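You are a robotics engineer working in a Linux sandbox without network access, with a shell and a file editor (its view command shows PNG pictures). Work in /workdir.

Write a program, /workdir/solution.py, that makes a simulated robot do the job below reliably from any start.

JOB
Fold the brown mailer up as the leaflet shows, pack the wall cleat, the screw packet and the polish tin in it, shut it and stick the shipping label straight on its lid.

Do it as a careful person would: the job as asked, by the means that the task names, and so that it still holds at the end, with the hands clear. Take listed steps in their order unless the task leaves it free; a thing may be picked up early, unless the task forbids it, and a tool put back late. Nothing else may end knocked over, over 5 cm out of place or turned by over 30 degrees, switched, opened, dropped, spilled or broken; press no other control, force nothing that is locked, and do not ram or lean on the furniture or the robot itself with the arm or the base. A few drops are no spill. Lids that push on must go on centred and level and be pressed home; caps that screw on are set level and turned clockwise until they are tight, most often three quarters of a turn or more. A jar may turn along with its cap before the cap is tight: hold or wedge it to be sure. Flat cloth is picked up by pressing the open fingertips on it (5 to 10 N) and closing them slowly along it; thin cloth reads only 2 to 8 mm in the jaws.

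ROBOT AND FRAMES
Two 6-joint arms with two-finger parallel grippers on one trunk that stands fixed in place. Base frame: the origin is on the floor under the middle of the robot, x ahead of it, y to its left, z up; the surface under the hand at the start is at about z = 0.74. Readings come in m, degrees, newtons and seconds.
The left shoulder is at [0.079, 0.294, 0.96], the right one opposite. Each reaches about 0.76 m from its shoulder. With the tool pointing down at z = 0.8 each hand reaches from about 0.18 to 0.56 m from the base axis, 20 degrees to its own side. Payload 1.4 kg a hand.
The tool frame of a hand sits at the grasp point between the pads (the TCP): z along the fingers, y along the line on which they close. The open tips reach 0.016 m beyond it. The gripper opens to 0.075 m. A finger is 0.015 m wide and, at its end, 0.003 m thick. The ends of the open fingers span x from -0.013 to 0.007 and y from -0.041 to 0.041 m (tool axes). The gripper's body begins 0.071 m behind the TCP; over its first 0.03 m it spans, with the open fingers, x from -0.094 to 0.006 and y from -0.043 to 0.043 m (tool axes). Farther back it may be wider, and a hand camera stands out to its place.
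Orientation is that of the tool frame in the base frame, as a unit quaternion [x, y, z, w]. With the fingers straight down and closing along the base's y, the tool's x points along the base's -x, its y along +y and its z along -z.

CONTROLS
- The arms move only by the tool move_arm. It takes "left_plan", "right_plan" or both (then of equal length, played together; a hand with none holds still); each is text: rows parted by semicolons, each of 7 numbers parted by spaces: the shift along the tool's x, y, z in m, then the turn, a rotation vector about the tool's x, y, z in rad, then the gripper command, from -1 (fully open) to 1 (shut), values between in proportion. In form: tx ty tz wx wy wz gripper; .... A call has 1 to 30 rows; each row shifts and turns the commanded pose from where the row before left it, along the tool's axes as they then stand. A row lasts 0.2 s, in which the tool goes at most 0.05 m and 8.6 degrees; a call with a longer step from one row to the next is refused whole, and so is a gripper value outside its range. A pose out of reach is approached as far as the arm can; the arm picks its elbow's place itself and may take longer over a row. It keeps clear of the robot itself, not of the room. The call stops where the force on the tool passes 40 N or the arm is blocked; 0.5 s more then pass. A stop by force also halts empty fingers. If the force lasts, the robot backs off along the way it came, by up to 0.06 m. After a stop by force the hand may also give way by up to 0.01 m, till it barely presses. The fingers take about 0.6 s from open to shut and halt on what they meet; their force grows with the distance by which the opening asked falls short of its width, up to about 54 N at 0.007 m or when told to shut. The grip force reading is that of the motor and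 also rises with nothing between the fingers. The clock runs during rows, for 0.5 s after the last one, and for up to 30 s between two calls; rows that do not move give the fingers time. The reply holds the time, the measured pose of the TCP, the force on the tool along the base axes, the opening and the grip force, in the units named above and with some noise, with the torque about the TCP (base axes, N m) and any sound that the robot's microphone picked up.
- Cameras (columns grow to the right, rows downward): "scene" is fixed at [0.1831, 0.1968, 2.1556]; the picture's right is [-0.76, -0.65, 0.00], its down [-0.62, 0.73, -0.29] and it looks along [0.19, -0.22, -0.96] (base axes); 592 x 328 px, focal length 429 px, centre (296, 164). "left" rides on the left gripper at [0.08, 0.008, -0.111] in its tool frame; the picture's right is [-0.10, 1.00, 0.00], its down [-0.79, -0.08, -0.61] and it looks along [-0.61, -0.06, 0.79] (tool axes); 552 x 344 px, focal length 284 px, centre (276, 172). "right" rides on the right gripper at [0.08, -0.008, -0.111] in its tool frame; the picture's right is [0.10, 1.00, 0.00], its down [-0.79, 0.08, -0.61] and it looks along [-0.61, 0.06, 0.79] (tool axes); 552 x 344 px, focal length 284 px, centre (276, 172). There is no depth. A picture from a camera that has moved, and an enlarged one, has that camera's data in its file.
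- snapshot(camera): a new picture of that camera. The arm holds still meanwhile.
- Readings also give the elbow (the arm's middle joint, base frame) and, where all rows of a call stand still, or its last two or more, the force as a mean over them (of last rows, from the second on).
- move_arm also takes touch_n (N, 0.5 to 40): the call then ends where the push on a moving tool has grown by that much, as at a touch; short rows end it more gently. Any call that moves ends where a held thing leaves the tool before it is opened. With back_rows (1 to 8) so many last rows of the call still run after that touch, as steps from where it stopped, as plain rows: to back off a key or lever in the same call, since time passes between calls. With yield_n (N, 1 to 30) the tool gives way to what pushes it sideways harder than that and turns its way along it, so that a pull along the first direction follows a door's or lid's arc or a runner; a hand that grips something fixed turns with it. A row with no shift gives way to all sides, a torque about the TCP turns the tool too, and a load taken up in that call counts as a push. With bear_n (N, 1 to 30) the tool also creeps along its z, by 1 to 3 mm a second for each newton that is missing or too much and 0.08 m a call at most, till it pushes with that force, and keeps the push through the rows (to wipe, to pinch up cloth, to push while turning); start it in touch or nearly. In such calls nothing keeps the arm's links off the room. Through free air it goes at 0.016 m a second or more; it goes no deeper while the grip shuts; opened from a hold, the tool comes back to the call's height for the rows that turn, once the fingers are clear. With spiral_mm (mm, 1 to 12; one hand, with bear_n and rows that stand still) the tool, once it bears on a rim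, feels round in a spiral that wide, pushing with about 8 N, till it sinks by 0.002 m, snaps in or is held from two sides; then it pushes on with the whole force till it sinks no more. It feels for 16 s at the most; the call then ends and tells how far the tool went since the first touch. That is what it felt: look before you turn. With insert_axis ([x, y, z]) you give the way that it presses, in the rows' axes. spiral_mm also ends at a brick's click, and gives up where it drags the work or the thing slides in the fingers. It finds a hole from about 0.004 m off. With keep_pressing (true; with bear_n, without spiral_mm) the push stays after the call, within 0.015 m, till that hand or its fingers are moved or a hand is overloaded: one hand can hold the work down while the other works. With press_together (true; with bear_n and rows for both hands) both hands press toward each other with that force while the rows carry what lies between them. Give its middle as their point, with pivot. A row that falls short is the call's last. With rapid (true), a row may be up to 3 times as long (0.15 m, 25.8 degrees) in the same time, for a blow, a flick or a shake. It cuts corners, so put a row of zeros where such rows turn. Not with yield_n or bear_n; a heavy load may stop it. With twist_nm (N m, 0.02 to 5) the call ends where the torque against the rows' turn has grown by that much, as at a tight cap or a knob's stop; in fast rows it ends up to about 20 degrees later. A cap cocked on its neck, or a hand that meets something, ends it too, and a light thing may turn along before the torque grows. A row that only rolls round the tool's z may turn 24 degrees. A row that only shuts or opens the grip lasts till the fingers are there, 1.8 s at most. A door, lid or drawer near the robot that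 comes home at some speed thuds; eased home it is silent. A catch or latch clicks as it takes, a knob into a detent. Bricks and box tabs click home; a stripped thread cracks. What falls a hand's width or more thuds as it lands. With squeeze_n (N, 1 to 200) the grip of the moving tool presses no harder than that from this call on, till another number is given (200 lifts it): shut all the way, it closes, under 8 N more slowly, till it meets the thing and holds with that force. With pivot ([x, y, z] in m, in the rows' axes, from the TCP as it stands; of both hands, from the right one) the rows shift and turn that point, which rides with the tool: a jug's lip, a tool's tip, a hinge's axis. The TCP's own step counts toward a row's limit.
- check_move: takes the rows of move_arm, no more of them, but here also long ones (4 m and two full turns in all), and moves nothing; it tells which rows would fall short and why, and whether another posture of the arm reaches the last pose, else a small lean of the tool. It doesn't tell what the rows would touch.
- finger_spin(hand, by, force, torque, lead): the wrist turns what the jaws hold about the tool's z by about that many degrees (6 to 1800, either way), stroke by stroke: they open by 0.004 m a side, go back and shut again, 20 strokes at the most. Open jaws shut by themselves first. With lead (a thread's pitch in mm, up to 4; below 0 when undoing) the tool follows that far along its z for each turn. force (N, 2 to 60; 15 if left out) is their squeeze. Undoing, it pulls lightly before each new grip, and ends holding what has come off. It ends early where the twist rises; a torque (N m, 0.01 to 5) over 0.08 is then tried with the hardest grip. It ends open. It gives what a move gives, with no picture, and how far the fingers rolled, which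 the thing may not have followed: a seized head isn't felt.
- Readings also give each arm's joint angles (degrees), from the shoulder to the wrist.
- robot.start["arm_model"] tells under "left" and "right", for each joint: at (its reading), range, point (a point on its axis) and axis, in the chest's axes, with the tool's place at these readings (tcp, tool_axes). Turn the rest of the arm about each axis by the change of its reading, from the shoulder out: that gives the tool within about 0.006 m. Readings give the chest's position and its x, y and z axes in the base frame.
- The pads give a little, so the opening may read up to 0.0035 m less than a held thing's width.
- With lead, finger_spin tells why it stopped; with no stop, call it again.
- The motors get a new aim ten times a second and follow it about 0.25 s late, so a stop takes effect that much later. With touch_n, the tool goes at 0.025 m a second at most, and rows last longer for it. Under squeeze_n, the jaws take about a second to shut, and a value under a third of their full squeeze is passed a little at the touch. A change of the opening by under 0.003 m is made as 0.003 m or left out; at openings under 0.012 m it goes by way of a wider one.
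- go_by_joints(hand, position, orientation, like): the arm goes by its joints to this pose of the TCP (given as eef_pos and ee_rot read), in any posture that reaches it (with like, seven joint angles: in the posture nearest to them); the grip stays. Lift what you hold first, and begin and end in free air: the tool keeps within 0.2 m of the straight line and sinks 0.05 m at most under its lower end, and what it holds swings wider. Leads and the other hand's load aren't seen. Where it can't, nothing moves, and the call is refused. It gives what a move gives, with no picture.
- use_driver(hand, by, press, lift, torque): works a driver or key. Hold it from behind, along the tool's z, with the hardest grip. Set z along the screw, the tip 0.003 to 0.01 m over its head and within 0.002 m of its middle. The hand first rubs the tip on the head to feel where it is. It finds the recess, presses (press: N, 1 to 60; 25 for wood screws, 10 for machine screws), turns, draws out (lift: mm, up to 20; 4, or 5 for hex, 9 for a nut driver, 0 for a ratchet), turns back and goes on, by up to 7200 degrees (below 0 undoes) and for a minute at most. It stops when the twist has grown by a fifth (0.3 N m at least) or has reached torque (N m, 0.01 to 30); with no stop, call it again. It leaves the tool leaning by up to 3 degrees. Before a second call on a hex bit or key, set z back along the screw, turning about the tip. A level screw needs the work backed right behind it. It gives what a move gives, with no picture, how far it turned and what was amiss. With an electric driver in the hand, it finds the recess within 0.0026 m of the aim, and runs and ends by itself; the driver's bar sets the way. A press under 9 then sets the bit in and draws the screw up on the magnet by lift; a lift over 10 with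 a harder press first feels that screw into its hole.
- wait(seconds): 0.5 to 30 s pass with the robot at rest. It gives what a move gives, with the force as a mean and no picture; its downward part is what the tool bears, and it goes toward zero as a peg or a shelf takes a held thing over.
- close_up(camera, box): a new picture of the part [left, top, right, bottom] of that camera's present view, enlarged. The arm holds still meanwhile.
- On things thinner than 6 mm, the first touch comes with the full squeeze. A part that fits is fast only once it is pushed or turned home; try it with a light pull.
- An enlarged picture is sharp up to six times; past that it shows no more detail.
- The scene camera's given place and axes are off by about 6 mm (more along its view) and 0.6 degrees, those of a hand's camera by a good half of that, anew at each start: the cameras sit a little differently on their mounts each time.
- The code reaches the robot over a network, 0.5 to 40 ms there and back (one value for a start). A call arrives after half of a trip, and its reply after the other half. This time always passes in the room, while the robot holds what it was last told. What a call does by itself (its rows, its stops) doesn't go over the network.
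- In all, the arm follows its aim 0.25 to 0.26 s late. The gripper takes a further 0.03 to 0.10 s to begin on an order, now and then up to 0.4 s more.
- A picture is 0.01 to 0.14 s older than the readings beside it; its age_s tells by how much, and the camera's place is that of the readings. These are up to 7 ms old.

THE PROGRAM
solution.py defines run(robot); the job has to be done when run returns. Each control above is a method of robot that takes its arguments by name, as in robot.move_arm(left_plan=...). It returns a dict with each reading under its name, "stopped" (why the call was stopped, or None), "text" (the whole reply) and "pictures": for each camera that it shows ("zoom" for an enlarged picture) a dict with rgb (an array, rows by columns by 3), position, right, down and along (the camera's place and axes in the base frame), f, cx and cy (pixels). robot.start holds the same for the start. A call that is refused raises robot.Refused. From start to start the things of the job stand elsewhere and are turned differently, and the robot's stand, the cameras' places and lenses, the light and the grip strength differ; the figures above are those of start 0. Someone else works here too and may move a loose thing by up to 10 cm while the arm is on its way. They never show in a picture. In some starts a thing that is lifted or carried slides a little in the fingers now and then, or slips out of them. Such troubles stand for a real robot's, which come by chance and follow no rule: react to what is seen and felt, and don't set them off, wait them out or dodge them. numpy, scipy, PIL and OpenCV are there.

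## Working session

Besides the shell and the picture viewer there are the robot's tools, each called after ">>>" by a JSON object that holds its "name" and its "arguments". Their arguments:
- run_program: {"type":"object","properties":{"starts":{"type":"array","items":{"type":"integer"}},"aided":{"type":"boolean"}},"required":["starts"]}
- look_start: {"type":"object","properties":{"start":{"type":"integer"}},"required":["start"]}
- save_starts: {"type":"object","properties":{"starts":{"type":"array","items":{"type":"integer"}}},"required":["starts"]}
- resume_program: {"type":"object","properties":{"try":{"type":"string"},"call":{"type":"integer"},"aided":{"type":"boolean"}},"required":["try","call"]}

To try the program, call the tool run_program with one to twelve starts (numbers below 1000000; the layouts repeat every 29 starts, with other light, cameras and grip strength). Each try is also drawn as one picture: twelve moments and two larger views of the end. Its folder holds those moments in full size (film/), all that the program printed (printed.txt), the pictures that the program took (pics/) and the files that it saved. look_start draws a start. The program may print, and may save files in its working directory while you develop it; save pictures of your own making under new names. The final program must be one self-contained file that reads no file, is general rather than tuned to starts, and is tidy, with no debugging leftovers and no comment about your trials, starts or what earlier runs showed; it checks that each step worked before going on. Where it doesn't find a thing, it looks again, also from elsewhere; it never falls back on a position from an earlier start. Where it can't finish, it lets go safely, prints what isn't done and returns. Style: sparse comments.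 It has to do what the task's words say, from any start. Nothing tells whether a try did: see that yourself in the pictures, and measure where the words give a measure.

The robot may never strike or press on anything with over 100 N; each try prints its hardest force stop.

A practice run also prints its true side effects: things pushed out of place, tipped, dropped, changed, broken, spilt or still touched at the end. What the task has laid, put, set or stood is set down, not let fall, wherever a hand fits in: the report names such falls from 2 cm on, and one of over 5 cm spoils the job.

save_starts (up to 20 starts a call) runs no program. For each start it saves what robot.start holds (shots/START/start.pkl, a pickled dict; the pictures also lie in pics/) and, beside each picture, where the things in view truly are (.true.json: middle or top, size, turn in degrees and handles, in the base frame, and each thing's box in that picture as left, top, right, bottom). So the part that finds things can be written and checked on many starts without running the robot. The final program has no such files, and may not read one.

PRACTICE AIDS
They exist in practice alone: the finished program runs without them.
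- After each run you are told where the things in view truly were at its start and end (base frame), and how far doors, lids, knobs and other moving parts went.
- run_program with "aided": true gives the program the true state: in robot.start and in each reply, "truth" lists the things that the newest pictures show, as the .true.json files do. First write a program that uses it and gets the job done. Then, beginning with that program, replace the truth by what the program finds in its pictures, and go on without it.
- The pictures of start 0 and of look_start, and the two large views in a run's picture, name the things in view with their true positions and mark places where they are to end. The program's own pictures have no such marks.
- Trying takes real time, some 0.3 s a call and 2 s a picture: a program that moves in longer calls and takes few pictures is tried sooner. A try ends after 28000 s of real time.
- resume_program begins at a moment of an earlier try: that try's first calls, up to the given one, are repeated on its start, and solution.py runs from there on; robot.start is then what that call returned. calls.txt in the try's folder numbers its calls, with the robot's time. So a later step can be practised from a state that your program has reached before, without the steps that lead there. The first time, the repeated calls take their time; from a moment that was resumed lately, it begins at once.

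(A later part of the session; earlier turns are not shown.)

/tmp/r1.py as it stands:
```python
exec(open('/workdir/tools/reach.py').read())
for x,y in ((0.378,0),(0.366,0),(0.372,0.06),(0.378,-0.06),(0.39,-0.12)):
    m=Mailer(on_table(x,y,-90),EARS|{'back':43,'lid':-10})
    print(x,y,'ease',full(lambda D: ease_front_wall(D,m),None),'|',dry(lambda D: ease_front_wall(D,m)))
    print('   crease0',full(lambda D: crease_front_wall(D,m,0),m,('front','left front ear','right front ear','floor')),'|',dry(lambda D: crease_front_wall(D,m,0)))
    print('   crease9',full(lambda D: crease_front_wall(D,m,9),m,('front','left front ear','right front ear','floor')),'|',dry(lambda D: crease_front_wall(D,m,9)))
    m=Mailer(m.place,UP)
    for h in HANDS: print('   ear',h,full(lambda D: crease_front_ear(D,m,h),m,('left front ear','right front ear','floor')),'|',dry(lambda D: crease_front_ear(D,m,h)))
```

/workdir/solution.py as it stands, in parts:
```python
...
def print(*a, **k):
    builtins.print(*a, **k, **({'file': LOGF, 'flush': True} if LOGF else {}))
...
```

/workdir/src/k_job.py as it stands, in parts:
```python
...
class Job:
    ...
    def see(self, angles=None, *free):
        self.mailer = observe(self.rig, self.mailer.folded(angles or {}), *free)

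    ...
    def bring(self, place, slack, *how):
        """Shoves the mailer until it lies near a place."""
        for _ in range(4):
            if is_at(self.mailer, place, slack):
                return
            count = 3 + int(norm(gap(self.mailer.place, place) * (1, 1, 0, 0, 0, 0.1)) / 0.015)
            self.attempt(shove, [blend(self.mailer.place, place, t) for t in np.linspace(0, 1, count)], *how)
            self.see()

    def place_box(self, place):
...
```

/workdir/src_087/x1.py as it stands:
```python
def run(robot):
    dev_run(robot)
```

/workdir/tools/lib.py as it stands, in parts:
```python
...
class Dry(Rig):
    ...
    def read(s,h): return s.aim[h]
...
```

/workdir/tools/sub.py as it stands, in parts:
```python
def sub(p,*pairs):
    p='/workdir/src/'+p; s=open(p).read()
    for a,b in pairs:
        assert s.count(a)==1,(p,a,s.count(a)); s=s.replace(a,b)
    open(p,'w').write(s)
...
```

```bash
cd /workdir && python3 - <<'EOF'
exec(open('tools/sub.py').read())
sub('k_job.py', ("            self.see()\n            rolled = is_rolled", "            self.see({}, 'back')\n            rolled = is_rolled"))
EOF
python3 tools/build.py src/x1.py; python3 /tmp/r1.py 2>&1 | grep -v crease | head -20; python3 -m pyflakes solution.py 2>&1 | head; cat tools/build.py; sed -n '/class Dry/,/^def /p' tools/lib.py
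```

```text
0.378 0 ease  | l 13@13+3  r 13@13+3 
   ear left r:front=-1@3 l:front=6@9 | l 13@11+3  r 13@13+3 
   ear right l:front=-1@3 r:front=6@9 | l 13@13+3  r 13@11+3 
0.366 0 ease  | l 13@13+3  r 13@13+3 
   ear left r:front=-1@3 l:front=6@7 | l 13@11+3  r 13@13+3 
   ear right l:front=-1@3 r:front=6@7 | l 13@13+3  r 13@11+3 
0.372 0.06 ease  | l 13@13+3  r 13@13+3 
   ear left arms=22@10 r:front=-1@3 l:front=6@7 | l 13@11+3  r 13@13+3 
   ear right l:front=-1@3 r:front=6@9 | l 13@13+3  r 13@11+3 
0.378 -0.06 ease l:room=7@12 | l  7@12+3  r 13@13+3 
   ear left r:front=-1@3 l:front=6@7 | l 13@11+3  r 13@13+3 
   ear right arms=22@10 l:front=-1@3 r:front=6@7 | l 13@13+3  r 13@11+3 
0.39 -0.12 ease l:room=-5@5 | l -5@4 far r 13@13+3 
   ear left r:front=-1@12 l:front=6@7 | l 13@11+3  r 13@13+3 
   ear right arms=16@10 l:front=-1@3 r:front=6@7 | l 13@13+3  r 13@11+3 
python3.13: No module named pyflakes
import sys,glob,base64,os
os.chdir('/workdir')
src=''.join(open(f).read() for f in sorted(glob.glob('src/[a-w]_*.py')))+open('src/x_dev.py').read()
if len(sys.argv)>2:
    b=open(sys.argv[2],'rb').read(); src+='STATE=%r\n'%base64.b64encode(b).decode()
    import pickletools
    for op,arg,_ in pickletools.genops(b):
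        if op.name.startswith('BININT'): print('resume call',arg); break
src+=open(sys.argv[1]).read()
compile(src,'solution.py','exec'); open('solution.py','w').write(src)
class Dry(Rig):
    """offline rig: prints least room and gaps per call"""
    def __init__(s,m=None,skip=(),quiet=False):
        s.arm={h:Arm(h,shot(16)) for h in HANDS}; s.aim={h:parked(h) for h in HANDS}; s.grip=dict.fromkeys(HANDS,-1.0); s.m=m; s.skip=skip; s.n=0; s.worst={}; s.quiet=quiet; s.shots=[]; s.bench=None
    def read(s,h): return s.aim[h]
    def force(s,h): return vec(0,0,getattr(s,"fz",18))
    def width(s,h): return (1-s.grip[h])/2*JAW
    def play(s,tracks,**o):
        W={}
        for k in range(max(map(len,tracks.values()))):
            ws={h:s.width(h) for h in HANDS}
            for h,t in tracks.items():
                s.aim[h]=t[k][0]; ws[h]=(1-t[k][1])/2*JAW
            r={}
            for h in tracks:
                r.update({h[0]+':'+a:b for a,b in report(s.arm[h],s.aim[h],ws[h],s.m,s.skip,fingers=False).items()})
            r['arms']=arms_gap(s.arm,s.aim,ws)
            for a,b in r.items(): W[a]=min(W.get(a,1e9),b); s.worst[a]=min(s.worst.get(a,1e9),b)
        s.n+=1; s.shots.append([(h,s.aim[h].copy(),s.width(h)) for h in HANDS])
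        bad={a:b for a,b in W.items() if b<(8 if 'room' in a else 20)}
        if bad and not s.quiet: print(' ',s.n,fmt(bad))
def dbg(*a,**k): pass
```

```bash
cd /workdir && cat > tools/names.py <<'EOF'
import dis,sys,builtins,types,importlib.util,ast
p=sys.argv[1] if len(sys.argv)>1 else 'solution.py'
src=open(p).read(); g={'__name__':'x'}; exec(compile(src,p,'exec'),g)
used=set(); attrs=set()
def walk(c):
    for i in dis.get_instructions(c):
        if i.opname in('LOAD_GLOBAL','LOAD_NAME'):
            used.add(i.argval)
            if i.opname=='LOAD_GLOBAL' and i.argval not in g and not hasattr(builtins,i.argval): print('undefined',i.argval,'in',c.co_name)
        if i.opname=='LOAD_ATTR': attrs.add(i.argval)
    for k in c.co_consts:
        if isinstance(k,types.CodeType): walk(k)
walk(compile(src,p,'exec'))
print('unused',[n for n in g if n not in used and not n.startswith('__')])
for n in ast.walk(ast.parse(src)):
    if isinstance(n,ast.ClassDef):
        u=[f.name for f in n.body if isinstance(f,ast.FunctionDef) and f.name not in attrs and not f.name.startswith('__')]
        if u: print('unused methods',n.name,u)
EOF
python3 tools/names.py
```

```text
undefined STATE in restore
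unused ['run']
```

>>> {"name": "run_program", "arguments": {"starts": [4,14,17,20,23,2,3,5,7,8,10,11], "aided": true}}

```text
start 4: the program ran to its end; ended at 499 s after 600 calls; force stops 0; side effects: none; picture: runs/088_start4/film.png
truly, at the start (base frame, m): brown mailer middle [0.292, -0.035, 0.741], turned -84.0 degrees; wall cleat middle [0.231, 0.339, 0.748], turned 93.0 degrees; brown mailer inside top [0.296, -0.034, 0.743], turned -84.0 degrees; screw packet middle [0.437, 0.225, 0.748], turned 112.0 degrees; polish tin middle [0.393, 0.343, 0.748], turned -48.0 degrees; shipping label middle [0.402, -0.331, 0.815], turned -116.0 degrees; brown mailer right outer wall middle [0.306, -0.172, 0.741], turned to 0.0 degrees (shut 90.0, open 0.0); brown mailer back wall middle [0.392, -0.025, 0.741], turned to -0.0 degrees (shut 90.0, open 0.0); brown mailer right back ear middle [0.404, -0.153, 0.741], turned to 0.0 degrees (shut 90.0, open 0.0); brown mailer right wall top middle [0.31, -0.21, 0.741], turned to 0.0 degrees (shut 90.0, open 0.0); brown mailer front wall middle [0.193, -0.045, 0.741], turned to 0.0 degrees (shut 90.0, open 0.0); brown mailer right front ear middle [0.207, -0.174, 0.741], turned to -0.0 degrees (shut 90.0, open 0.0); brown mailer right inner wall middle [0.314, -0.247, 0.741], turned to 0.0 degrees (shut 90.0, open 0.0); brown mailer left inner wall middle [0.27, 0.177, 0.741], turned to 0.0 degrees (shut 90.0, open 0.0); brown mailer left wall top middle [0.274, 0.14, 0.741], turned to 0.0 degrees (shut 90.0, open 0.0); brown mailer right lid wing middle [0.503, -0.132, 0.741], turned to 0.0 degrees (shut 90.0, open 0.0)
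truly, at the end (base frame, m): brown mailer middle [0.292, -0.035, 0.741], turned -84.0 degrees; wall cleat middle [0.231, 0.339, 0.748], turned 93.0 degrees; brown mailer inside top [0.296, -0.034, 0.743], turned -84.0 degrees; screw packet middle [0.437, 0.225, 0.748], turned 112.0 degrees; polish tin middle [0.393, 0.343, 0.748], turned -48.0 degrees; shipping label middle [0.402, -0.331, 0.815], turned -116.0 degrees; brown mailer right inner wall middle [0.314, -0.247, 0.741], turned to 0.0 degrees (shut 90.0, open 0.0); label feeder middle [0.432, -0.345, 0.777], turned -116.0 degrees; brown mailer right wall top middle [0.31, -0.21, 0.741], turned to 0.0 degrees (shut 90.0, open 0.0); brown mailer right outer wall middle [0.306, -0.172, 0.741], turned to 0.0 degrees (shut 90.0, open 0.0); brown mailer right front ear middle [0.207, -0.174, 0.741], turned to -0.0 degrees (shut 90.0, open 0.0); brown mailer right back ear middle [0.404, -0.153, 0.741], turned to 0.0 degrees (shut 90.0, open 0.0); brown mailer left inner wall middle [0.27, 0.177, 0.741], turned to 0.0 degrees (shut 90.0, open 0.0); brown mailer left wall top middle [0.274, 0.14, 0.741], turned to 0.0 degrees (shut 90.0, open 0.0); brown mailer front wall middle [0.193, -0.045, 0.741], turned to 0.0 degrees (shut 90.0, open 0.0); brown mailer left outer wall middle [0.278, 0.102, 0.741], turned to 0.0 degrees (shut 90.0, open 0.0)
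truly, parts that move: brown mailer right outer wall turns from 90 (shut) to 0 (open) degrees: 0 at the start, 0 to 0 on the way, 0 at the end; brown mailer back wall turns from 90 (shut) to 0 (open) degrees: -0 at the start, -0 to -0 on the way, -0 at the end; brown mailer right back ear turns from 90 (shut) to 0 (open) degrees: 0 at the start, 0 to 0 on the way, 0 at the end; brown mailer right wall top turns from 90 (shut) to 0 (open) degrees: 0 at the start, 0 to 0 on the way, 0 at the end; brown mailer front wall turns from 90 (shut) to 0 (open) degrees: 0 at the start, 0 to 0 on the way, 0 at the end; brown mailer right front ear turns from 90 (shut) to 0 (open) degrees: -0 at the start, -0 to -0 on the way, -0 at the end; brown mailer right inner wall turns from 90 (shut) to 0 (open) degrees: 0 at the start, 0 to 0 on the way, 0 at the end; brown mailer left inner wall turns from 90 (shut) to 0 (open) degrees: 0 at the start, 0 to 0 on the way, 0 at the end
FAILED lay_out 597 Trouble('the flat mailer does not get to where it can be folded')

start 14: the program ran to its end; ended at 99 s after 145 calls; force stops 0; side effects: none; picture: runs/088_start14/film.png
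truly, at the start (base frame, m): brown mailer middle [0.339, 0.052, 0.741], turned -116.0 degrees; wall cleat middle [0.228, 0.311, 0.748], turned -141.0 degrees; brown mailer inside top [0.343, 0.05, 0.743], turned -116.0 degrees; screw packet middle [0.509, 0.37, 0.748], turned -59.0 degrees; polish tin middle [0.509, 0.192, 0.748], turned -177.0 degrees; shipping label middle [0.248, -0.387, 0.815], turned -108.0 degrees; brown mailer right outer wall middle [0.278, -0.072, 0.741], turned to 0.0 degrees (shut 90.0, open 0.0); brown mailer right wall top middle [0.262, -0.106, 0.741], turned to 0.0 degrees (shut 90.0, open 0.0); brown mailer right front ear middle [0.193, -0.021, 0.741], turned to -0.0 degrees (shut 90.0, open 0.0); brown mailer right inner wall middle [0.245, -0.14, 0.741], turned to 0.0 degrees (shut 90.0, open 0.0); brown mailer left front ear middle [0.308, 0.211, 0.741], turned to -0.0 degrees (shut 90.0, open 0.0); brown mailer right back ear middle [0.371, -0.108, 0.741], turned to 0.0 degrees (shut 90.0, open 0.0); brown mailer front wall middle [0.25, 0.096, 0.741], turned to 0.0 degrees (shut 90.0, open 0.0); brown mailer left outer wall middle [0.4, 0.175, 0.741], turned to 0.0 degrees (shut 90.0, open 0.0); brown mailer left wall top middle [0.417, 0.209, 0.741], turned to 0.0 degrees (shut 90.0, open 0.0); brown mailer left inner wall middle [0.433, 0.243, 0.741], turned to 0.0 degrees (shut 90.0, open 0.0)
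truly, at the end (base frame, m): brown mailer middle [0.339, 0.052, 0.741], turned -116.0 degrees; wall cleat middle [0.228, 0.311, 0.748], turned -141.0 degrees; brown mailer inside top [0.343, 0.05, 0.743], turned -116.0 degrees; screw packet middle [0.509, 0.37, 0.748], turned -59.0 degrees; polish tin middle [0.509, 0.192, 0.748], turned -177.0 degrees; shipping label middle [0.248, -0.387, 0.815], turned -108.0 degrees; label feeder middle [0.28, -0.397, 0.777], turned -108.0 degrees; brown mailer left front ear middle [0.308, 0.211, 0.741], turned to -0.0 degrees (shut 90.0, open 0.0); brown mailer right inner wall middle [0.245, -0.14, 0.741], turned to 0.0 degrees (shut 90.0, open 0.0); brown mailer left inner wall middle [0.433, 0.243, 0.741], turned to 0.0 degrees (shut 90.0, open 0.0); brown mailer left wall top middle [0.417, 0.209, 0.741], turned to 0.0 degrees (shut 90.0, open 0.0); brown mailer left outer wall middle [0.4, 0.175, 0.741], turned to 0.0 degrees (shut 90.0, open 0.0); brown mailer right wall top middle [0.262, -0.106, 0.741], turned to 0.0 degrees (shut 90.0, open 0.0); brown mailer front wall middle [0.25, 0.096, 0.741], turned to 0.0 degrees (shut 90.0, open 0.0); brown mailer right back ear middle [0.371, -0.108, 0.741], turned to 0.0 degrees (shut 90.0, open 0.0); brown mailer right outer wall middle [0.278, -0.072, 0.741], turned to 0.0 degrees (shut 90.0, open 0.0)
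truly, parts that move: brown mailer right outer wall turns from 90 (shut) to 0 (open) degrees: 0 at the start, 0 to 0 on the way, 0 at the end; brown mailer right wall top turns from 90 (shut) to 0 (open) degrees: 0 at the start, 0 to 0 on the way, 0 at the end; brown mailer right front ear turns from 90 (shut) to 0 (open) degrees: -0 at the start, -0 to -0 on the way, -0 at the end; brown mailer right inner wall turns from 90 (shut) to 0 (open) degrees: 0 at the start, 0 to 0 on the way, 0 at the end; brown mailer left front ear turns from 90 (shut) to 0 (open) degrees: -0 at the start, -0 to -0 on the way, -0 at the end; brown mailer right back ear turns from 90 (shut) to 0 (open) degrees: 0 at the start, 0 to 0 on the way, 0 at the end; brown mailer front wall turns from 90 (shut) to 0 (open) degrees: 0 at the start, 0 to 0 on the way, 0 at the end; brown mailer left outer wall turns from 90 (shut) to 0 (open) degrees: 0 at the start, 0 to 0 on the way, 0 at the end
FAILED lay_out 142 Trouble('the flat mailer does not get to where it can be folded')

start 17: the program ran to its end; ended at 790 s after 461 calls; force stops 3, the hardest at 41 N; side effects: none; picture: runs/088_start17/film.png
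truly, at the start (base frame, m): brown mailer middle [0.441, -0.206, 0.741], turned -98.0 degrees; wall cleat middle [0.414, 0.129, 0.748], turned 72.0 degrees; brown mailer inside top [0.445, -0.207, 0.743], turned -98.0 degrees; screw packet middle [0.63, -0.005, 0.748], turned -118.0 degrees; polish tin middle [0.658, 0.185, 0.748], turned -47.0 degrees; shipping label middle [0.451, -0.588, 0.815], turned -101.0 degrees; brown mailer right front ear middle [0.325, -0.321, 0.741], turned to -0.0 degrees (shut 90.0, open 0.0); brown mailer right inner wall middle [0.411, -0.417, 0.741], turned to 0.0 degrees (shut 90.0, open 0.0); brown mailer right wall top middle [0.416, -0.381, 0.741], turned to 0.0 degrees (shut 90.0, open 0.0); label feeder middle [0.483, -0.594, 0.777], turned -101.0 degrees; brown mailer right outer wall middle [0.421, -0.343, 0.741], turned to 0.0 degrees (shut 90.0, open 0.0); fence lock lever middle [0.69, 0.36, 0.935], turned to -0.0 degrees (shut 0.0, open 75.0); brown mailer front wall middle [0.342, -0.192, 0.741], turned to 0.0 degrees (shut 90.0, open 0.0); brown mailer right back ear middle [0.52, -0.349, 0.741], turned to 0.0 degrees (shut 90.0, open 0.0)
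truly, at the end (base frame, m): brown mailer middle [0.377, -0.027, 0.741], turned -94.0 degrees; wall cleat middle [0.415, -0.032, 0.751], turned -6.0 degrees; brown mailer inside top [0.381, -0.027, 0.743], turned -94.0 degrees; screw packet middle [0.366, 0.019, 0.751], turned 175.0 degrees; polish tin middle [0.348, -0.051, 0.751], turned -51.0 degrees; shipping label middle [0.451, -0.588, 0.815], turned -101.0 degrees; brown mailer right lid wing middle [0.438, -0.149, 0.875], turned to 0.0 degrees (shut 90.0, open 0.0); brown mailer right wall top middle [0.371, -0.127, 0.811], turned to 81.3 degrees (shut 90.0, open 0.0); brown mailer right outer wall middle [0.371, -0.131, 0.776], turned to 89.7 degrees (shut 90.0, open 0.0); brown mailer left lid wing middle [0.427, 0.068, 0.876], turned to 76.5 degrees (shut 90.0, open 0.0); brown mailer right inner wall middle [0.371, -0.123, 0.778], turned to 98.0 degrees (shut 90.0, open 0.0); brown mailer left wall top middle [0.384, 0.073, 0.811], turned to 79.8 degrees (shut 90.0, open 0.0); brown mailer left outer wall middle [0.384, 0.076, 0.776], turned to 89.7 degrees (shut 90.0, open 0.0); brown mailer left inner wall middle [0.384, 0.069, 0.778], turned to 99.5 degrees (shut 90.0, open 0.0); brown mailer tuck flap middle [0.448, -0.032, 0.969], turned to 1.5 degrees (shut 90.0, open 0.0); brown mailer lid middle [0.446, -0.032, 0.874], turned to -1.2 degrees (shut 90.0, open 0.0)
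truly, parts that move: brown mailer right front ear turns from 90 (shut) to 0 (open) degrees: -0 at the start, -18.1 to 172 on the way, 89.6 at the end; brown mailer right inner wall turns from 90 (shut) to 0 (open) degrees: 0 at the start, 0 to 107.5 on the way, 98 at the end; brown mailer right wall top turns from 90 (shut) to 0 (open) degrees: 0 at the start, 0 to 98.2 on the way, 81.3 at the end; brown mailer right outer wall turns from 90 (shut) to 0 (open) degrees: 0 at the start, 0 to 90.4 on the way, 89.7 at the end; fence lock lever turns from 0 (shut) to 75 (open) degrees: -0 at the start, -0 to -0 on the way, -0 at the end; brown mailer front wall turns from 90 (shut) to 0 (open) degrees: 0 at the start, 0 to 143 on the way, 89.5 at the end; brown mailer right back ear turns from 90 (shut) to 0 (open) degrees: 0 at the start, 0 to 172 on the way, 89.6 at the end; brown mailer left front ear turns from 90 (shut) to 0 (open) degrees: -0 at the start, -18.1 to 172 on the way, 89.6 at the end
FAILED fold_lid 458 Trouble('the left wing does not get folded')

start 20: the program ran to its end; ended at 1013 s after 571 calls; force stops 0; side effects: none; picture: runs/088_start20/film.png
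truly, at the start (base frame, m): brown mailer middle [0.321, -0.055, 0.741], turned -95.0 degrees; wall cleat middle [0.297, 0.3, 0.748], turned -31.0 degrees; brown mailer inside top [0.325, -0.056, 0.743], turned -95.0 degrees; screw packet middle [0.604, 0.186, 0.748], turned -148.0 degrees; polish tin middle [0.421, 0.269, 0.748], turned 176.0 degrees; shipping label middle [0.31, -0.445, 0.815], turned -61.0 degrees; brown mailer left inner wall middle [0.339, 0.157, 0.741], turned to 0.0 degrees (shut 90.0, open 0.0); brown mailer left wall top middle [0.336, 0.12, 0.741], turned to 0.0 degrees (shut 90.0, open 0.0); brown mailer left outer wall middle [0.333, 0.082, 0.741], turned to 0.0 degrees (shut 90.0, open 0.0); brown mailer left back ear middle [0.43, 0.065, 0.741], turned to 0.0 degrees (shut 90.0, open 0.0); brown mailer right outer wall middle [0.309, -0.193, 0.741], turned to 0.0 degrees (shut 90.0, open 0.0); brown mailer back wall middle [0.421, -0.064, 0.741], turned to -0.0 degrees (shut 90.0, open 0.0); brown mailer left front ear middle [0.234, 0.082, 0.741], turned to -0.0 degrees (shut 90.0, open 0.0); brown mailer front wall middle [0.221, -0.047, 0.741], turned to 0.0 degrees (shut 90.0, open 0.0); brown mailer right back ear middle [0.408, -0.193, 0.741], turned to 0.0 degrees (shut 90.0, open 0.0); brown mailer right wall top middle [0.305, -0.231, 0.741], turned to 0.0 degrees (shut 90.0, open 0.0)
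truly, at the end (base frame, m): brown mailer middle [0.434, -0.001, 0.741], turned -49.0 degrees; shipping label middle [0.442, -0.019, 0.81], turned -49.0 degrees; label feeder middle [0.339, -0.429, 0.777], turned -61.0 degrees; brown mailer left wall top middle [0.368, 0.075, 0.811], turned to 81.0 degrees (shut 90.0, open 0.0); brown mailer left outer wall middle [0.366, 0.077, 0.776], turned to 89.7 degrees (shut 90.0, open 0.0); brown mailer left inner wall middle [0.371, 0.072, 0.778], turned to 98.3 degrees (shut 90.0, open 0.0); brown mailer left lid wing middle [0.375, 0.068, 0.782], turned to 92.4 degrees (shut 90.0, open 0.0); brown mailer front wall middle [0.384, -0.044, 0.776], turned to 89.3 degrees (shut 90.0, open 0.0); brown mailer tuck flap middle [0.386, -0.042, 0.775], turned to 88.6 degrees (shut 90.0, open 0.0); brown mailer right wall top middle [0.499, -0.077, 0.811], turned to 81.8 degrees (shut 90.0, open 0.0); fence lock lever middle [0.59, 0.51, 0.935], turned to -0.0 degrees (shut 0.0, open 75.0); brown mailer right lid wing middle [0.493, -0.07, 0.782], turned to 92.4 degrees (shut 90.0, open 0.0); brown mailer right outer wall middle [0.501, -0.08, 0.776], turned to 89.7 degrees (shut 90.0, open 0.0); brown mailer right inner wall middle [0.497, -0.074, 0.777], turned to 97.6 degrees (shut 90.0, open 0.0); brown mailer lid middle [0.434, -0.001, 0.808], turned to 91.0 degrees (shut 90.0, open 0.0); brown mailer back wall middle [0.483, 0.041, 0.776], turned to 91.0 degrees (shut 90.0, open 0.0)
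truly, parts that move: brown mailer left inner wall turns from 90 (shut) to 0 (open) degrees: 0 at the start, 0 to 110.5 on the way, 98.3 at the end; brown mailer left wall top turns from 90 (shut) to 0 (open) degrees: 0 at the start, 0 to 98 on the way, 81 at the end; brown mailer left outer wall turns from 90 (shut) to 0 (open) degrees: 0 at the start, -0.6 to 90.4 on the way, 89.7 at the end; brown mailer left back ear turns from 90 (shut) to 0 (open) degrees: 0 at the start, 0 to 172 on the way, 89.6 at the end; brown mailer right outer wall turns from 90 (shut) to 0 (open) degrees: 0 at the start, 0 to 90.4 on the way, 89.7 at the end; brown mailer back wall turns from 90 (shut) to 0 (open) degrees: -0 at the start, -0 to 92 on the way, 91 at the end; brown mailer left front ear turns from 90 (shut) to 0 (open) degrees: -0 at the start, -43.1 to 172 on the way, 89.6 at the end; brown mailer front wall turns from 90 (shut) to 0 (open) degrees: 0 at the start, 0 to 150.7 on the way, 89.3 at the end
DONE 571

start 23: the program ran to its end; ended at 1081 s after 601 calls; force stops 0; side effects: none; picture: runs/088_start23/film.png
truly, at the start (base frame, m): brown mailer middle [0.253, 0.017, 0.741], turned -80.0 degrees; wall cleat middle [0.333, 0.404, 0.748], turned 107.0 degrees; brown mailer inside top [0.257, 0.018, 0.743], turned -80.0 degrees; screw packet middle [0.462, 0.283, 0.748], turned 176.0 degrees; polish tin middle [0.376, 0.279, 0.748], turned 37.0 degrees; shipping label middle [0.263, -0.363, 0.815], turned -118.0 degrees; brown mailer right outer wall middle [0.277, -0.119, 0.741], turned to 0.0 degrees (shut 90.0, open 0.0); brown mailer back wall middle [0.352, 0.035, 0.741], turned to -0.0 degrees (shut 90.0, open 0.0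); brown mailer right back ear middle [0.373, -0.093, 0.741], turned to 0.0 degrees (shut 90.0, open 0.0); brown mailer left back ear middle [0.327, 0.162, 0.741], turned to 0.0 degrees (shut 90.0, open 0.0); brown mailer front wall middle [0.155, 0.0, 0.741], turned to 0.0 degrees (shut 90.0, open 0.0); brown mailer right wall top middle [0.284, -0.156, 0.741], turned to 0.0 degrees (shut 90.0, open 0.0); brown mailer right front ear middle [0.179, -0.128, 0.741], turned to -0.0 degrees (shut 90.0, open 0.0); brown mailer left inner wall middle [0.216, 0.227, 0.741], turned to 0.0 degrees (shut 90.0, open 0.0); brown mailer left lid wing middle [0.429, 0.168, 0.741], turned to 0.0 degrees (shut 90.0, open 0.0); brown mailer left wall top middle [0.222, 0.19, 0.741], turned to 0.0 degrees (shut 90.0, open 0.0)
truly, at the end (base frame, m): shipping label middle [0.365, -0.022, 0.81], turned -87.0 degrees; label feeder middle [0.292, -0.378, 0.777], turned -118.0 degrees; brown mailer left wall top middle [0.361, 0.1, 0.811], turned to 80.6 degrees (shut 90.0, open 0.0); brown mailer right wall top middle [0.376, -0.1, 0.811], turned to 80.6 degrees (shut 90.0, open 0.0); brown mailer right front ear middle [0.34, -0.103, 0.775], turned to 89.6 degrees (shut 90.0, open 0.0); brown mailer left front ear middle [0.325, 0.097, 0.775], turned to 89.6 degrees (shut 90.0, open 0.0); brown mailer left outer wall middle [0.361, 0.103, 0.776], turned to 89.7 degrees (shut 90.0, open 0.0); brown mailer left inner wall middle [0.361, 0.096, 0.778], turned to 98.7 degrees (shut 90.0, open 0.0); brown mailer right outer wall middle [0.376, -0.104, 0.776], turned to 89.7 degrees (shut 90.0, open 0.0); brown mailer left lid wing middle [0.362, 0.09, 0.782], turned to 92.3 degrees (shut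 90.0, open 0.0); brown mailer right inner wall middle [0.376, -0.096, 0.778], turned to 98.7 degrees (shut 90.0, open 0.0); brown mailer right lid wing middle [0.376, -0.091, 0.782], turned to 92.9 degrees (shut 90.0, open 0.0); fence lock lever middle [0.54, 0.56, 0.935], turned to -0.0 degrees (shut 0.0, open 75.0); brown mailer front wall middle [0.303, -0.005, 0.776], turned to 89.4 degrees (shut 90.0, open 0.0); brown mailer lid middle [0.369, 0.0, 0.808], turned to 91.1 degrees (shut 90.0, open 0.0); brown mailer tuck flap middle [0.306, -0.005, 0.775], turned to 88.6 degrees (shut 90.0, open 0.0)
truly, parts that move: brown mailer right outer wall turns from 90 (shut) to 0 (open) degrees: 0 at the start, 0 to 90.4 on the way, 89.7 at the end; brown mailer back wall turns from 90 (shut) to 0 (open) degrees: -0 at the start, -0 to 92 on the way, 91 at the end; brown mailer right back ear turns from 90 (shut) to 0 (open) degrees: 0 at the start, 0 to 172 on the way, 89.6 at the end; brown mailer left back ear turns from 90 (shut) to 0 (open) degrees: 0 at the start, 0 to 172 on the way, 89.6 at the end; brown mailer front wall turns from 90 (shut) to 0 (open) degrees: 0 at the start, 0 to 149.9 on the way, 89.4 at the end; brown mailer right wall top turns from 90 (shut) to 0 (open) degrees: 0 at the start, 0 to 98.2 on the way, 80.6 at the end; brown mailer right front ear turns from 90 (shut) to 0 (open) degrees: -0 at the start, -39.8 to 172 on the way, 89.6 at the end; brown mailer left inner wall turns from 90 (shut) to 0 (open) degrees: 0 at the start, 0 to 107.8 on the way, 98.7 at the end
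DONE 601

start 2: the program ran to its end; ended at 1061 s after 595 calls; force stops 1, the hardest at 40 N; side effects: none; picture: runs/088_start2/film.png
truly, at the start (base frame, m): brown mailer middle [0.412, -0.055, 0.741], turned -107.0 degrees; wall cleat middle [0.42, 0.284, 0.748], turned 93.0 degrees; brown mailer inside top [0.416, -0.056, 0.743], turned -107.0 degrees; screw packet middle [0.62, 0.156, 0.748], turned -73.0 degrees; polish tin middle [0.552, 0.317, 0.748], turned -98.0 degrees; shipping label middle [0.49, -0.423, 0.815], turned -54.0 degrees; brown mailer right front ear middle [0.28, -0.15, 0.741], turned to -0.0 degrees (shut 90.0, open 0.0); brown mailer right outer wall middle [0.372, -0.187, 0.741], turned to 0.0 degrees (shut 90.0, open 0.0); brown mailer right wall top middle [0.361, -0.223, 0.741], turned to 0.0 degrees (shut 90.0, open 0.0); brown mailer left front ear middle [0.355, 0.097, 0.741], turned to -0.0 degrees (shut 90.0, open 0.0); brown mailer front wall middle [0.317, -0.026, 0.741], turned to 0.0 degrees (shut 90.0, open 0.0); brown mailer right inner wall middle [0.35, -0.259, 0.741], turned to 0.0 degrees (shut 90.0, open 0.0); brown mailer left inner wall middle [0.474, 0.149, 0.741], turned to 0.0 degrees (shut 90.0, open 0.0); brown mailer left wall top middle [0.463, 0.113, 0.741], turned to 0.0 degrees (shut 90.0, open 0.0); brown mailer left outer wall middle [0.452, 0.077, 0.741], turned to 0.0 degrees (shut 90.0, open 0.0); brown mailer right back ear middle [0.469, -0.208, 0.741], turned to 0.0 degrees (shut 90.0, open 0.0)
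truly, at the end (base frame, m): brown mailer middle [0.428, 0.002, 0.741], turned -52.0 degrees; shipping label middle [0.438, -0.017, 0.81], turned -51.0 degrees; brown mailer left wall top middle [0.366, 0.081, 0.811], turned to 81.0 degrees (shut 90.0, open 0.0); brown mailer left outer wall middle [0.364, 0.084, 0.776], turned to 89.7 degrees (shut 90.0, open 0.0); label feeder middle [0.517, -0.404, 0.777], turned -54.0 degrees; brown mailer left inner wall middle [0.368, 0.078, 0.778], turned to 98.3 degrees (shut 90.0, open 0.0); brown mailer left lid wing middle [0.372, 0.074, 0.782], turned to 92.4 degrees (shut 90.0, open 0.0); brown mailer right front ear middle [0.461, -0.099, 0.775], turned to 89.6 degrees (shut 90.0, open 0.0); brown mailer front wall middle [0.376, -0.039, 0.776], turned to 89.4 degrees (shut 90.0, open 0.0); brown mailer tuck flap middle [0.378, -0.037, 0.775], turned to 88.8 degrees (shut 90.0, open 0.0); brown mailer right wall top middle [0.489, -0.077, 0.811], turned to 82.0 degrees (shut 90.0, open 0.0); brown mailer right lid wing middle [0.484, -0.069, 0.782], turned to 92.4 degrees (shut 90.0, open 0.0); brown mailer right outer wall middle [0.491, -0.079, 0.776], turned to 89.7 degrees (shut 90.0, open 0.0); brown mailer right inner wall middle [0.487, -0.074, 0.777], turned to 97.3 degrees (shut 90.0, open 0.0); brown mailer lid middle [0.428, 0.002, 0.808], turned to 90.9 degrees (shut 90.0, open 0.0); brown mailer back wall middle [0.479, 0.042, 0.776], turned to 91.0 degrees (shut 90.0, open 0.0)
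truly, parts that move: brown mailer right front ear turns from 90 (shut) to 0 (open) degrees: -0 at the start, -17.6 to 172 on the way, 89.6 at the end; brown mailer right outer wall turns from 90 (shut) to 0 (open) degrees: 0 at the start, 0 to 90.4 on the way, 89.7 at the end; brown mailer right wall top turns from 90 (shut) to 0 (open) degrees: 0 at the start, 0 to 98.2 on the way, 82 at the end; brown mailer left front ear turns from 90 (shut) to 0 (open) degrees: -0 at the start, -17.6 to 172 on the way, 89.6 at the end; brown mailer front wall turns from 90 (shut) to 0 (open) degrees: 0 at the start, 0 to 142.9 on the way, 89.4 at the end; brown mailer right inner wall turns from 90 (shut) to 0 (open) degrees: 0 at the start, 0 to 107.5 on the way, 97.3 at the end; brown mailer left inner wall turns from 90 (shut) to 0 (open) degrees: 0 at the start, -0.1 to 111.2 on the way, 98.3 at the end; brown mailer left wall top turns from 90 (shut) to 0 (open) degrees: 0 at the start, -0.1 to 98 on the way, 81 at the end
DONE 595

start 3: the program ran to its end; ended at 870 s after 499 calls; force stops 0; side effects: none; picture: runs/088_start3/film.png
truly, at the start (base frame, m): brown mailer middle [0.435, -0.114, 0.741], turned -63.0 degrees; wall cleat middle [0.419, 0.179, 0.748], turned -112.0 degrees; brown mailer inside top [0.438, -0.112, 0.743], turned -63.0 degrees; screw packet middle [0.418, 0.289, 0.748], turned 111.0 degrees; polish tin middle [0.552, 0.193, 0.748], turned 167.0 degrees; shipping label middle [0.434, -0.47, 0.815], turned -103.0 degrees; brown mailer front wall middle [0.346, -0.159, 0.741], turned to 0.0 degrees (shut 90.0, open 0.0); brown mailer right front ear middle [0.406, -0.274, 0.741], turned to -0.0 degrees (shut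 90.0, open 0.0); brown mailer right outer wall middle [0.498, -0.236, 0.741], turned to 0.0 degrees (shut 90.0, open 0.0); brown mailer right wall top middle [0.515, -0.27, 0.741], turned to 0.0 degrees (shut 90.0, open 0.0); brown mailer left front ear middle [0.288, -0.044, 0.741], turned to -0.0 degrees (shut 90.0, open 0.0); brown mailer right inner wall middle [0.532, -0.303, 0.741], turned to 0.0 degrees (shut 90.0, open 0.0); brown mailer back wall middle [0.524, -0.068, 0.741], turned to -0.0 degrees (shut 90.0, open 0.0); brown mailer right back ear middle [0.582, -0.184, 0.741], turned to 0.0 degrees (shut 90.0, open 0.0); brown mailer left outer wall middle [0.372, 0.009, 0.741], turned to 0.0 degrees (shut 90.0, open 0.0); brown mailer left wall top middle [0.354, 0.043, 0.741], turned to 0.0 degrees (shut 90.0, open 0.0)
truly, at the end (base frame, m): brown mailer middle [0.373, 0.002, 0.741], turned -87.0 degrees; shipping label middle [0.372, -0.021, 0.81], turned -85.0 degrees; brown mailer left wall top middle [0.367, 0.102, 0.811], turned to 81.6 degrees (shut 90.0, open 0.0); brown mailer right wall top middle [0.378, -0.098, 0.811], turned to 81.5 degrees (shut 90.0, open 0.0); brown mailer left outer wall middle [0.367, 0.105, 0.776], turned to 89.7 degrees (shut 90.0, open 0.0); brown mailer left inner wall middle [0.368, 0.098, 0.777], turned to 97.7 degrees (shut 90.0, open 0.0); brown mailer left lid wing middle [0.368, 0.093, 0.783], turned to 92.5 degrees (shut 90.0, open 0.0); brown mailer right outer wall middle [0.378, -0.101, 0.776], turned to 89.7 degrees (shut 90.0, open 0.0); brown mailer right inner wall middle [0.378, -0.094, 0.778], turned to 97.9 degrees (shut 90.0, open 0.0); brown mailer right lid wing middle [0.378, -0.089, 0.783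], turned to 92.3 degrees (shut 90.0, open 0.0); label feeder middle [0.466, -0.477, 0.777], turned -103.0 degrees; brown mailer lid middle [0.373, 0.002, 0.809], turned to 90.6 degrees (shut 90.0, open 0.0); brown mailer front wall middle [0.307, -0.001, 0.776], turned to 89.3 degrees (shut 90.0, open 0.0); brown mailer tuck flap middle [0.31, -0.001, 0.776], turned to 89.0 degrees (shut 90.0, open 0.0); brown mailer back wall middle [0.437, 0.006, 0.776], turned to 91.0 degrees (shut 90.0, open 0.0); fence lock lever middle [0.69, 0.46, 0.935], turned to -0.0 degrees (shut 0.0, open 75.0)
truly, parts that move: brown mailer front wall turns from 90 (shut) to 0 (open) degrees: 0 at the start, -0.2 to 143.4 on the way, 89.3 at the end; brown mailer right front ear turns from 90 (shut) to 0 (open) degrees: -0 at the start, -19.2 to 172 on the way, 89.6 at the end; brown mailer right outer wall turns from 90 (shut) to 0 (open) degrees: 0 at the start, 0 to 90.4 on the way, 89.7 at the end; brown mailer right wall top turns from 90 (shut) to 0 (open) degrees: 0 at the start, 0 to 98.3 on the way, 81.5 at the end; brown mailer left front ear turns from 90 (shut) to 0 (open) degrees: -0 at the start, -19.2 to 172 on the way, 89.6 at the end; brown mailer right inner wall turns from 90 (shut) to 0 (open) degrees: 0 at the start, 0 to 106.7 on the way, 97.9 at the end; brown mailer back wall turns from 90 (shut) to 0 (open) degrees: -0 at the start, -0 to 92 on the way, 91 at the end; brown mailer right back ear turns from 90 (shut) to 0 (open) degrees: 0 at the start, 0 to 172 on the way, 89.6 at the end
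DONE 499

start 5: the program ran to its end; ended at 945 s after 491 calls; force stops 0; side effects: none; picture: runs/088_start5/film.png
truly, at the start (base frame, m): brown mailer middle [0.538, -0.093, 0.741], turned 80.0 degrees; wall cleat middle [0.316, 0.247, 0.748], turned -172.0 degrees; brown mailer inside top [0.534, -0.092, 0.743], turned 80.0 degrees; screw packet middle [0.583, 0.277, 0.748], turned -8.0 degrees; polish tin middle [0.479, 0.386, 0.748], turned 123.0 degrees; shipping label middle [0.335, -0.348, 0.815], turned -122.0 degrees; brown mailer right lid wing middle [0.363, 0.058, 0.741], turned to 0.0 degrees (shut 90.0, open 0.0); brown mailer tuck flap middle [0.249, -0.041, 0.741], turned to -0.0 degrees (shut 90.0, open 0.0); brown mailer lid middle [0.343, -0.058, 0.741], turned to 0.0 degrees (shut 90.0, open 0.0); brown mailer right back ear middle [0.464, 0.052, 0.741], turned to 0.0 degrees (shut 90.0, open 0.0); brown mailer left lid wing middle [0.321, -0.174, 0.741], turned to 0.0 degrees (shut 90.0, open 0.0); brown mailer back wall middle [0.439, -0.075, 0.741], turned to -0.0 degrees (shut 90.0, open 0.0); brown mailer right inner wall middle [0.576, 0.117, 0.741], turned to 0.0 degrees (shut 90.0, open 0.0); brown mailer left back ear middle [0.418, -0.203, 0.741], turned to 0.0 degrees (shut 90.0, open 0.0); brown mailer right wall top middle [0.569, 0.08, 0.741], turned to 0.0 degrees (shut 90.0, open 0.0); brown mailer right outer wall middle [0.562, 0.043, 0.741], turned to 0.0 degrees (shut 90.0, open 0.0)
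truly, at the end (base frame, m): brown mailer middle [0.323, 0.022, 0.741], turned -107.0 degrees; wall cleat middle [0.332, 0.401, 0.748], turned -90.0 degrees; brown mailer inside top [0.326, 0.021, 0.743], turned -107.0 degrees; screw packet middle [0.309, 0.332, 0.748], turned 90.0 degrees; polish tin middle [0.479, 0.386, 0.748], turned 123.0 degrees; shipping label middle [0.335, -0.348, 0.815], turned -122.0 degrees; label feeder middle [0.363, -0.365, 0.777], turned -122.0 degrees; brown mailer right inner wall middle [0.262, -0.182, 0.742], turned to 0.0 degrees (shut 90.0, open 0.0); brown mailer left inner wall middle [0.383, 0.227, 0.742], turned to -0.0 degrees (shut 90.0, open 0.0); brown mailer left front ear middle [0.265, 0.175, 0.742], turned to 0.2 degrees (shut 90.0, open 0.0); brown mailer left wall top middle [0.373, 0.191, 0.742], turned to 0.0 degrees (shut 90.0, open 0.0); brown mailer right wall top middle [0.273, -0.146, 0.742], turned to 0.0 degrees (shut 90.0, open 0.0); brown mailer left outer wall middle [0.362, 0.155, 0.742], turned to 0.0 degrees (shut 90.0, open 0.0); brown mailer right outer wall middle [0.283, -0.11, 0.742], turned to 0.0 degrees (shut 90.0, open 0.0); brown mailer right back ear middle [0.38, -0.13, 0.742], turned to 0.1 degrees (shut 90.0, open 0.0); brown mailer right front ear middle [0.191, -0.074, 0.741], turned to -0.4 degrees (shut 90.0, open 0.0)
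truly, parts that move: brown mailer right lid wing turns from 90 (shut) to 0 (open) degrees: 0 at the start, 0 to 0.3 on the way, 0.2 at the end; brown mailer tuck flap turns from 90 (shut) to 0 (open) degrees: -0 at the start, -0 to 0.3 on the way, 0.3 at the end; brown mailer lid turns from 90 (shut) to 0 (open) degrees: 0 at the start, -0.1 to 0.1 on the way, 0 at the end; brown mailer right back ear turns from 90 (shut) to 0 (open) degrees: 0 at the start, 0 to 0.5 on the way, 0.1 at the end; brown mailer left lid wing turns from 90 (shut) to 0 (open) degrees: 0 at the start, 0 to 0.3 on the way, 0.3 at the end; brown mailer back wall turns from 90 (shut) to 0 (open) degrees: -0 at the start, -0.1 to 0.1 on the way, 0 at the end; brown mailer right inner wall turns from 90 (shut) to 0 (open) degrees: 0 at the start, -0.1 to 0 on the way, 0 at the end; brown mailer left back ear turns from 90 (shut) to 0 (open) degrees: 0 at the start, 0 to 0.3 on the way, 0 at the end
FAILED lay_out 488 Trouble('the flat mailer does not get to where it can be folded')

start 7: the program ran to its end; ended at 728 s after 422 calls; force stops 0; side effects: none; picture: runs/088_start7/film.png
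truly, at the start (base frame, m): brown mailer middle [0.376, -0.009, 0.741], turned -108.0 degrees; wall cleat middle [0.611, 0.212, 0.748], turned 127.0 degrees; brown mailer inside top [0.38, -0.01, 0.743], turned -108.0 degrees; screw packet middle [0.474, 0.35, 0.748], turned 19.0 degrees; polish tin middle [0.328, 0.372, 0.748], turned 16.0 degrees; shipping label middle [0.447, -0.383, 0.815], turned -107.0 degrees; brown mailer right outer wall middle [0.333, -0.14, 0.741], turned to 0.0 degrees (shut 90.0, open 0.0); brown mailer right front ear middle [0.242, -0.101, 0.741], turned to -0.0 degrees (shut 90.0, open 0.0); brown mailer right wall top middle [0.321, -0.176, 0.741], turned to 0.0 degrees (shut 90.0, open 0.0); brown mailer front wall middle [0.281, 0.022, 0.741], turned to 0.0 degrees (shut 90.0, open 0.0); brown mailer right inner wall middle [0.31, -0.212, 0.741], turned to 0.0 degrees (shut 90.0, open 0.0); brown mailer right back ear middle [0.43, -0.163, 0.741], turned to 0.0 degrees (shut 90.0, open 0.0); brown mailer back wall middle [0.471, -0.04, 0.741], turned to -0.0 degrees (shut 90.0, open 0.0); brown mailer left front ear middle [0.323, 0.145, 0.741], turned to -0.0 degrees (shut 90.0, open 0.0); brown mailer left inner wall middle [0.443, 0.193, 0.741], turned to 0.0 degrees (shut 90.0, open 0.0); brown mailer left wall top middle [0.431, 0.158, 0.741], turned to 0.0 degrees (shut 90.0, open 0.0)
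truly, at the end (base frame, m): brown mailer middle [0.366, 0.009, 0.741], turned -79.0 degrees; wall cleat middle [0.351, 0.306, 0.748], turned 91.0 degrees; brown mailer inside top [0.37, 0.01, 0.743], turned -79.0 degrees; screw packet middle [0.474, 0.35, 0.748], turned 19.0 degrees; polish tin middle [0.328, 0.372, 0.748], turned 16.0 degrees; shipping label middle [0.447, -0.383, 0.815], turned -107.0 degrees; brown mailer left inner wall middle [0.336, 0.17, 0.803], turned to 55.8 degrees (shut 90.0, open 0.0); brown mailer left outer wall middle [0.341, 0.143, 0.753], turned to 19.9 degrees (shut 90.0, open 0.0); brown mailer right inner wall middle [0.405, -0.2, 0.742], turned to -0.0 degrees (shut 90.0, open 0.0); brown mailer left front ear middle [0.308, 0.1, 0.778], turned to 90.2 degrees (shut 90.0, open 0.0); label feeder middle [0.479, -0.392, 0.777], turned -107.0 degrees; brown mailer right front ear middle [0.346, -0.104, 0.778], turned to 75.8 degrees (shut 90.0, open 0.0); brown mailer right wall top middle [0.399, -0.164, 0.742], turned to -0.0 degrees (shut 90.0, open 0.0); brown mailer left back ear middle [0.416, 0.12, 0.786], turned to 91.4 degrees (shut 90.0, open 0.0); brown mailer left lid wing middle [0.506, 0.156, 0.832], turned to 0.0 degrees (shut 90.0, open 0.0); brown mailer right outer wall middle [0.391, -0.126, 0.742], turned to 0.3 degrees (shut 90.0, open 0.0)
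truly, parts that move: brown mailer right outer wall turns from 90 (shut) to 0 (open) degrees: 0 at the start, 0 to 8.6 on the way, 0.3 at the end; brown mailer right front ear turns from 90 (shut) to 0 (open) degrees: -0 at the start, -10.1 to 172 on the way, 75.8 at the end; brown mailer right wall top turns from 90 (shut) to 0 (open) degrees: 0 at the start, 0 to 0 on the way, -0 at the end; brown mailer front wall turns from 90 (shut) to 0 (open) degrees: 0 at the start, 0 to 139.9 on the way, 83.2 at the end; brown mailer right inner wall turns from 90 (shut) to 0 (open) degrees: 0 at the start, 0 to 0 on the way, -0 at the end; brown mailer right back ear turns from 90 (shut) to 0 (open) degrees: 0 at the start, 0 to 172 on the way, 89.7 at the end; brown mailer back wall turns from 90 (shut) to 0 (open) degrees: -0 at the start, -0 to 92 on the way, 42.2 at the end; brown mailer left front ear turns from 90 (shut) to 0 (open) degrees: -0 at the start, -10.1 to 172 on the way, 90.2 at the end
FAILED fold_sides 419 Trouble('the side walls do not get rolled in')

start 8: the program ran to its end; ended at 1017 s after 557 calls; force stops 0; side effects: none; picture: runs/088_start8/film.png
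truly, at the start (base frame, m): brown mailer middle [0.543, 0.027, 0.741], turned 131.0 degrees; wall cleat middle [0.387, 0.327, 0.748], turned 152.0 degrees; brown mailer inside top [0.54, 0.025, 0.743], turned 131.0 degrees; screw packet middle [0.661, 0.216, 0.748], turned -34.0 degrees; polish tin middle [0.506, 0.339, 0.748], turned 169.0 degrees; shipping label middle [0.537, -0.392, 0.815], turned -74.0 degrees; brown mailer right lid wing middle [0.314, -0.014, 0.741], turned to 0.0 degrees (shut 90.0, open 0.0); brown mailer tuck flap middle [0.32, -0.164, 0.741], turned to -0.0 degrees (shut 90.0, open 0.0); brown mailer right inner wall middle [0.403, 0.189, 0.741], turned to 0.0 degrees (shut 90.0, open 0.0); brown mailer lid middle [0.392, -0.102, 0.741], turned to 0.0 degrees (shut 90.0, open 0.0); brown mailer right back ear middle [0.383, 0.061, 0.741], turned to 0.0 degrees (shut 90.0, open 0.0); brown mailer right wall top middle [0.428, 0.16, 0.741], turned to 0.0 degrees (shut 90.0, open 0.0); brown mailer right outer wall middle [0.453, 0.132, 0.741], turned to 0.0 degrees (shut 90.0, open 0.0); brown mailer back wall middle [0.467, -0.038, 0.741], turned to -0.0 degrees (shut 90.0, open 0.0); brown mailer left lid wing middle [0.469, -0.192, 0.741], turned to 0.0 degrees (shut 90.0, open 0.0); brown mailer right front ear middle [0.533, 0.19, 0.741], turned to -0.0 degrees (shut 90.0, open 0.0)
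truly, at the end (base frame, m): brown mailer middle [0.373, 0.0, 0.741], turned -87.0 degrees; shipping label middle [0.374, -0.02, 0.81], turned -86.0 degrees; brown mailer left wall top middle [0.368, 0.1, 0.811], turned to 79.9 degrees (shut 90.0, open 0.0); brown mailer right wall top middle [0.378, -0.1, 0.811], turned to 80.3 degrees (shut 90.0, open 0.0); brown mailer left front ear middle [0.331, 0.098, 0.775], turned to 89.6 degrees (shut 90.0, open 0.0); brown mailer left outer wall middle [0.367, 0.103, 0.776], turned to 89.7 degrees (shut 90.0, open 0.0); brown mailer left inner wall middle [0.368, 0.096, 0.778], turned to 99.4 degrees (shut 90.0, open 0.0); brown mailer right outer wall middle [0.378, -0.103, 0.776], turned to 89.7 degrees (shut 90.0, open 0.0); brown mailer left lid wing middle [0.369, 0.091, 0.782], turned to 92.4 degrees (shut 90.0, open 0.0); brown mailer right inner wall middle [0.378, -0.096, 0.778], turned to 99.0 degrees (shut 90.0, open 0.0); brown mailer right lid wing middle [0.378, -0.091, 0.782], turned to 92.1 degrees (shut 90.0, open 0.0); label feeder middle [0.569, -0.383, 0.777], turned -74.0 degrees; brown mailer lid middle [0.373, 0.0, 0.808], turned to 91.1 degrees (shut 90.0, open 0.0); brown mailer front wall middle [0.307, -0.004, 0.776], turned to 89.4 degrees (shut 90.0, open 0.0); brown mailer tuck flap middle [0.31, -0.003, 0.775], turned to 88.6 degrees (shut 90.0, open 0.0); brown mailer back wall middle [0.438, 0.003, 0.776], turned to 91.0 degrees (shut 90.0, open 0.0)
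truly, parts that move: brown mailer right lid wing turns from 90 (shut) to 0 (open) degrees: 0 at the start, 0 to 172 on the way, 92.1 at the end; brown mailer tuck flap turns from 90 (shut) to 0 (open) degrees: -0 at the start, -0.6 to 138.7 on the way, 88.6 at the end; brown mailer right inner wall turns from 90 (shut) to 0 (open) degrees: 0 at the start, 0 to 111.8 on the way, 99 at the end; brown mailer lid turns from 90 (shut) to 0 (open) degrees: 0 at the start, -52.1 to 91.1 on the way, 91.1 at the end; brown mailer right back ear turns from 90 (shut) to 0 (open) degrees: 0 at the start, 0 to 172 on the way, 89.6 at the end; brown mailer right wall top turns from 90 (shut) to 0 (open) degrees: 0 at the start, -0.1 to 98.2 on the way, 80.3 at the end; brown mailer right outer wall turns from 90 (shut) to 0 (open) degrees: 0 at the start, 0 to 90.4 on the way, 89.7 at the end; brown mailer back wall turns from 90 (shut) to 0 (open) degrees: -0 at the start, -0 to 92 on the way, 91 at the end
DONE 557

start 10: the program ran to its end; ended at 994 s after 536 calls; force stops 0; side effects: none; picture: runs/088_start10/film.png
truly, at the start (base frame, m): brown mailer middle [0.388, 0.006, 0.741], turned -122.0 degrees; wall cleat middle [0.347, 0.298, 0.748], turned 88.0 degrees; brown mailer inside top [0.391, 0.004, 0.743], turned -122.0 degrees; screw packet middle [0.644, 0.172, 0.748], turned -167.0 degrees; polish tin middle [0.584, 0.317, 0.748], turned -95.0 degrees; shipping label middle [0.418, -0.39, 0.815], turned -94.0 degrees; brown mailer right outer wall middle [0.315, -0.111, 0.741], turned to 0.0 degrees (shut 90.0, open 0.0); brown mailer left front ear middle [0.372, 0.168, 0.741], turned to -0.0 degrees (shut 90.0, open 0.0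); brown mailer right wall top middle [0.295, -0.143, 0.741], turned to 0.0 degrees (shut 90.0, open 0.0); brown mailer right inner wall middle [0.275, -0.175, 0.741], turned to 0.0 degrees (shut 90.0, open 0.0); brown mailer right front ear middle [0.235, -0.052, 0.741], turned to -0.0 degrees (shut 90.0, open 0.0); brown mailer right back ear middle [0.403, -0.156, 0.741], turned to 0.0 degrees (shut 90.0, open 0.0); brown mailer left outer wall middle [0.46, 0.123, 0.741], turned to 0.0 degrees (shut 90.0, open 0.0); brown mailer front wall middle [0.303, 0.059, 0.741], turned to 0.0 degrees (shut 90.0, open 0.0); brown mailer left wall top middle [0.48, 0.156, 0.741], turned to 0.0 degrees (shut 90.0, open 0.0); brown mailer left inner wall middle [0.5, 0.187, 0.741], turned to 0.0 degrees (shut 90.0, open 0.0)
truly, at the end (base frame, m): shipping label middle [0.371, -0.021, 0.81], turned -85.0 degrees; label feeder middle [0.451, -0.392, 0.777], turned -94.0 degrees; brown mailer left wall top middle [0.362, 0.101, 0.811], turned to 80.6 degrees (shut 90.0, open 0.0); brown mailer right wall top middle [0.377, -0.099, 0.811], turned to 80.4 degrees (shut 90.0, open 0.0); brown mailer right front ear middle [0.341, -0.102, 0.775], turned to 89.6 degrees (shut 90.0, open 0.0); brown mailer left outer wall middle [0.362, 0.104, 0.776], turned to 89.7 degrees (shut 90.0, open 0.0); brown mailer left inner wall middle [0.362, 0.097, 0.778], turned to 98.7 degrees (shut 90.0, open 0.0); brown mailer left lid wing middle [0.363, 0.092, 0.782], turned to 91.7 degrees (shut 90.0, open 0.0); brown mailer right outer wall middle [0.377, -0.102, 0.776], turned to 89.7 degrees (shut 90.0, open 0.0); brown mailer right inner wall middle [0.377, -0.095, 0.778], turned to 99.0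 degrees (shut 90.0, open 0.0); brown mailer right lid wing middle [0.376, -0.09, 0.782], turned to 92.9 degrees (shut 90.0, open 0.0); brown mailer lid middle [0.37, 0.001, 0.808], turned to 91.0 degrees (shut 90.0, open 0.0); fence lock lever middle [0.59, 0.51, 0.935], turned to -0.0 degrees (shut 0.0, open 75.0); brown mailer front wall middle [0.304, -0.004, 0.776], turned to 89.3 degrees (shut 90.0, open 0.0); brown mailer tuck flap middle [0.307, -0.004, 0.775], turned to 88.6 degrees (shut 90.0, open 0.0); brown mailer back wall middle [0.434, 0.006, 0.776], turned to 91.0 degrees (shut 90.0, open 0.0)
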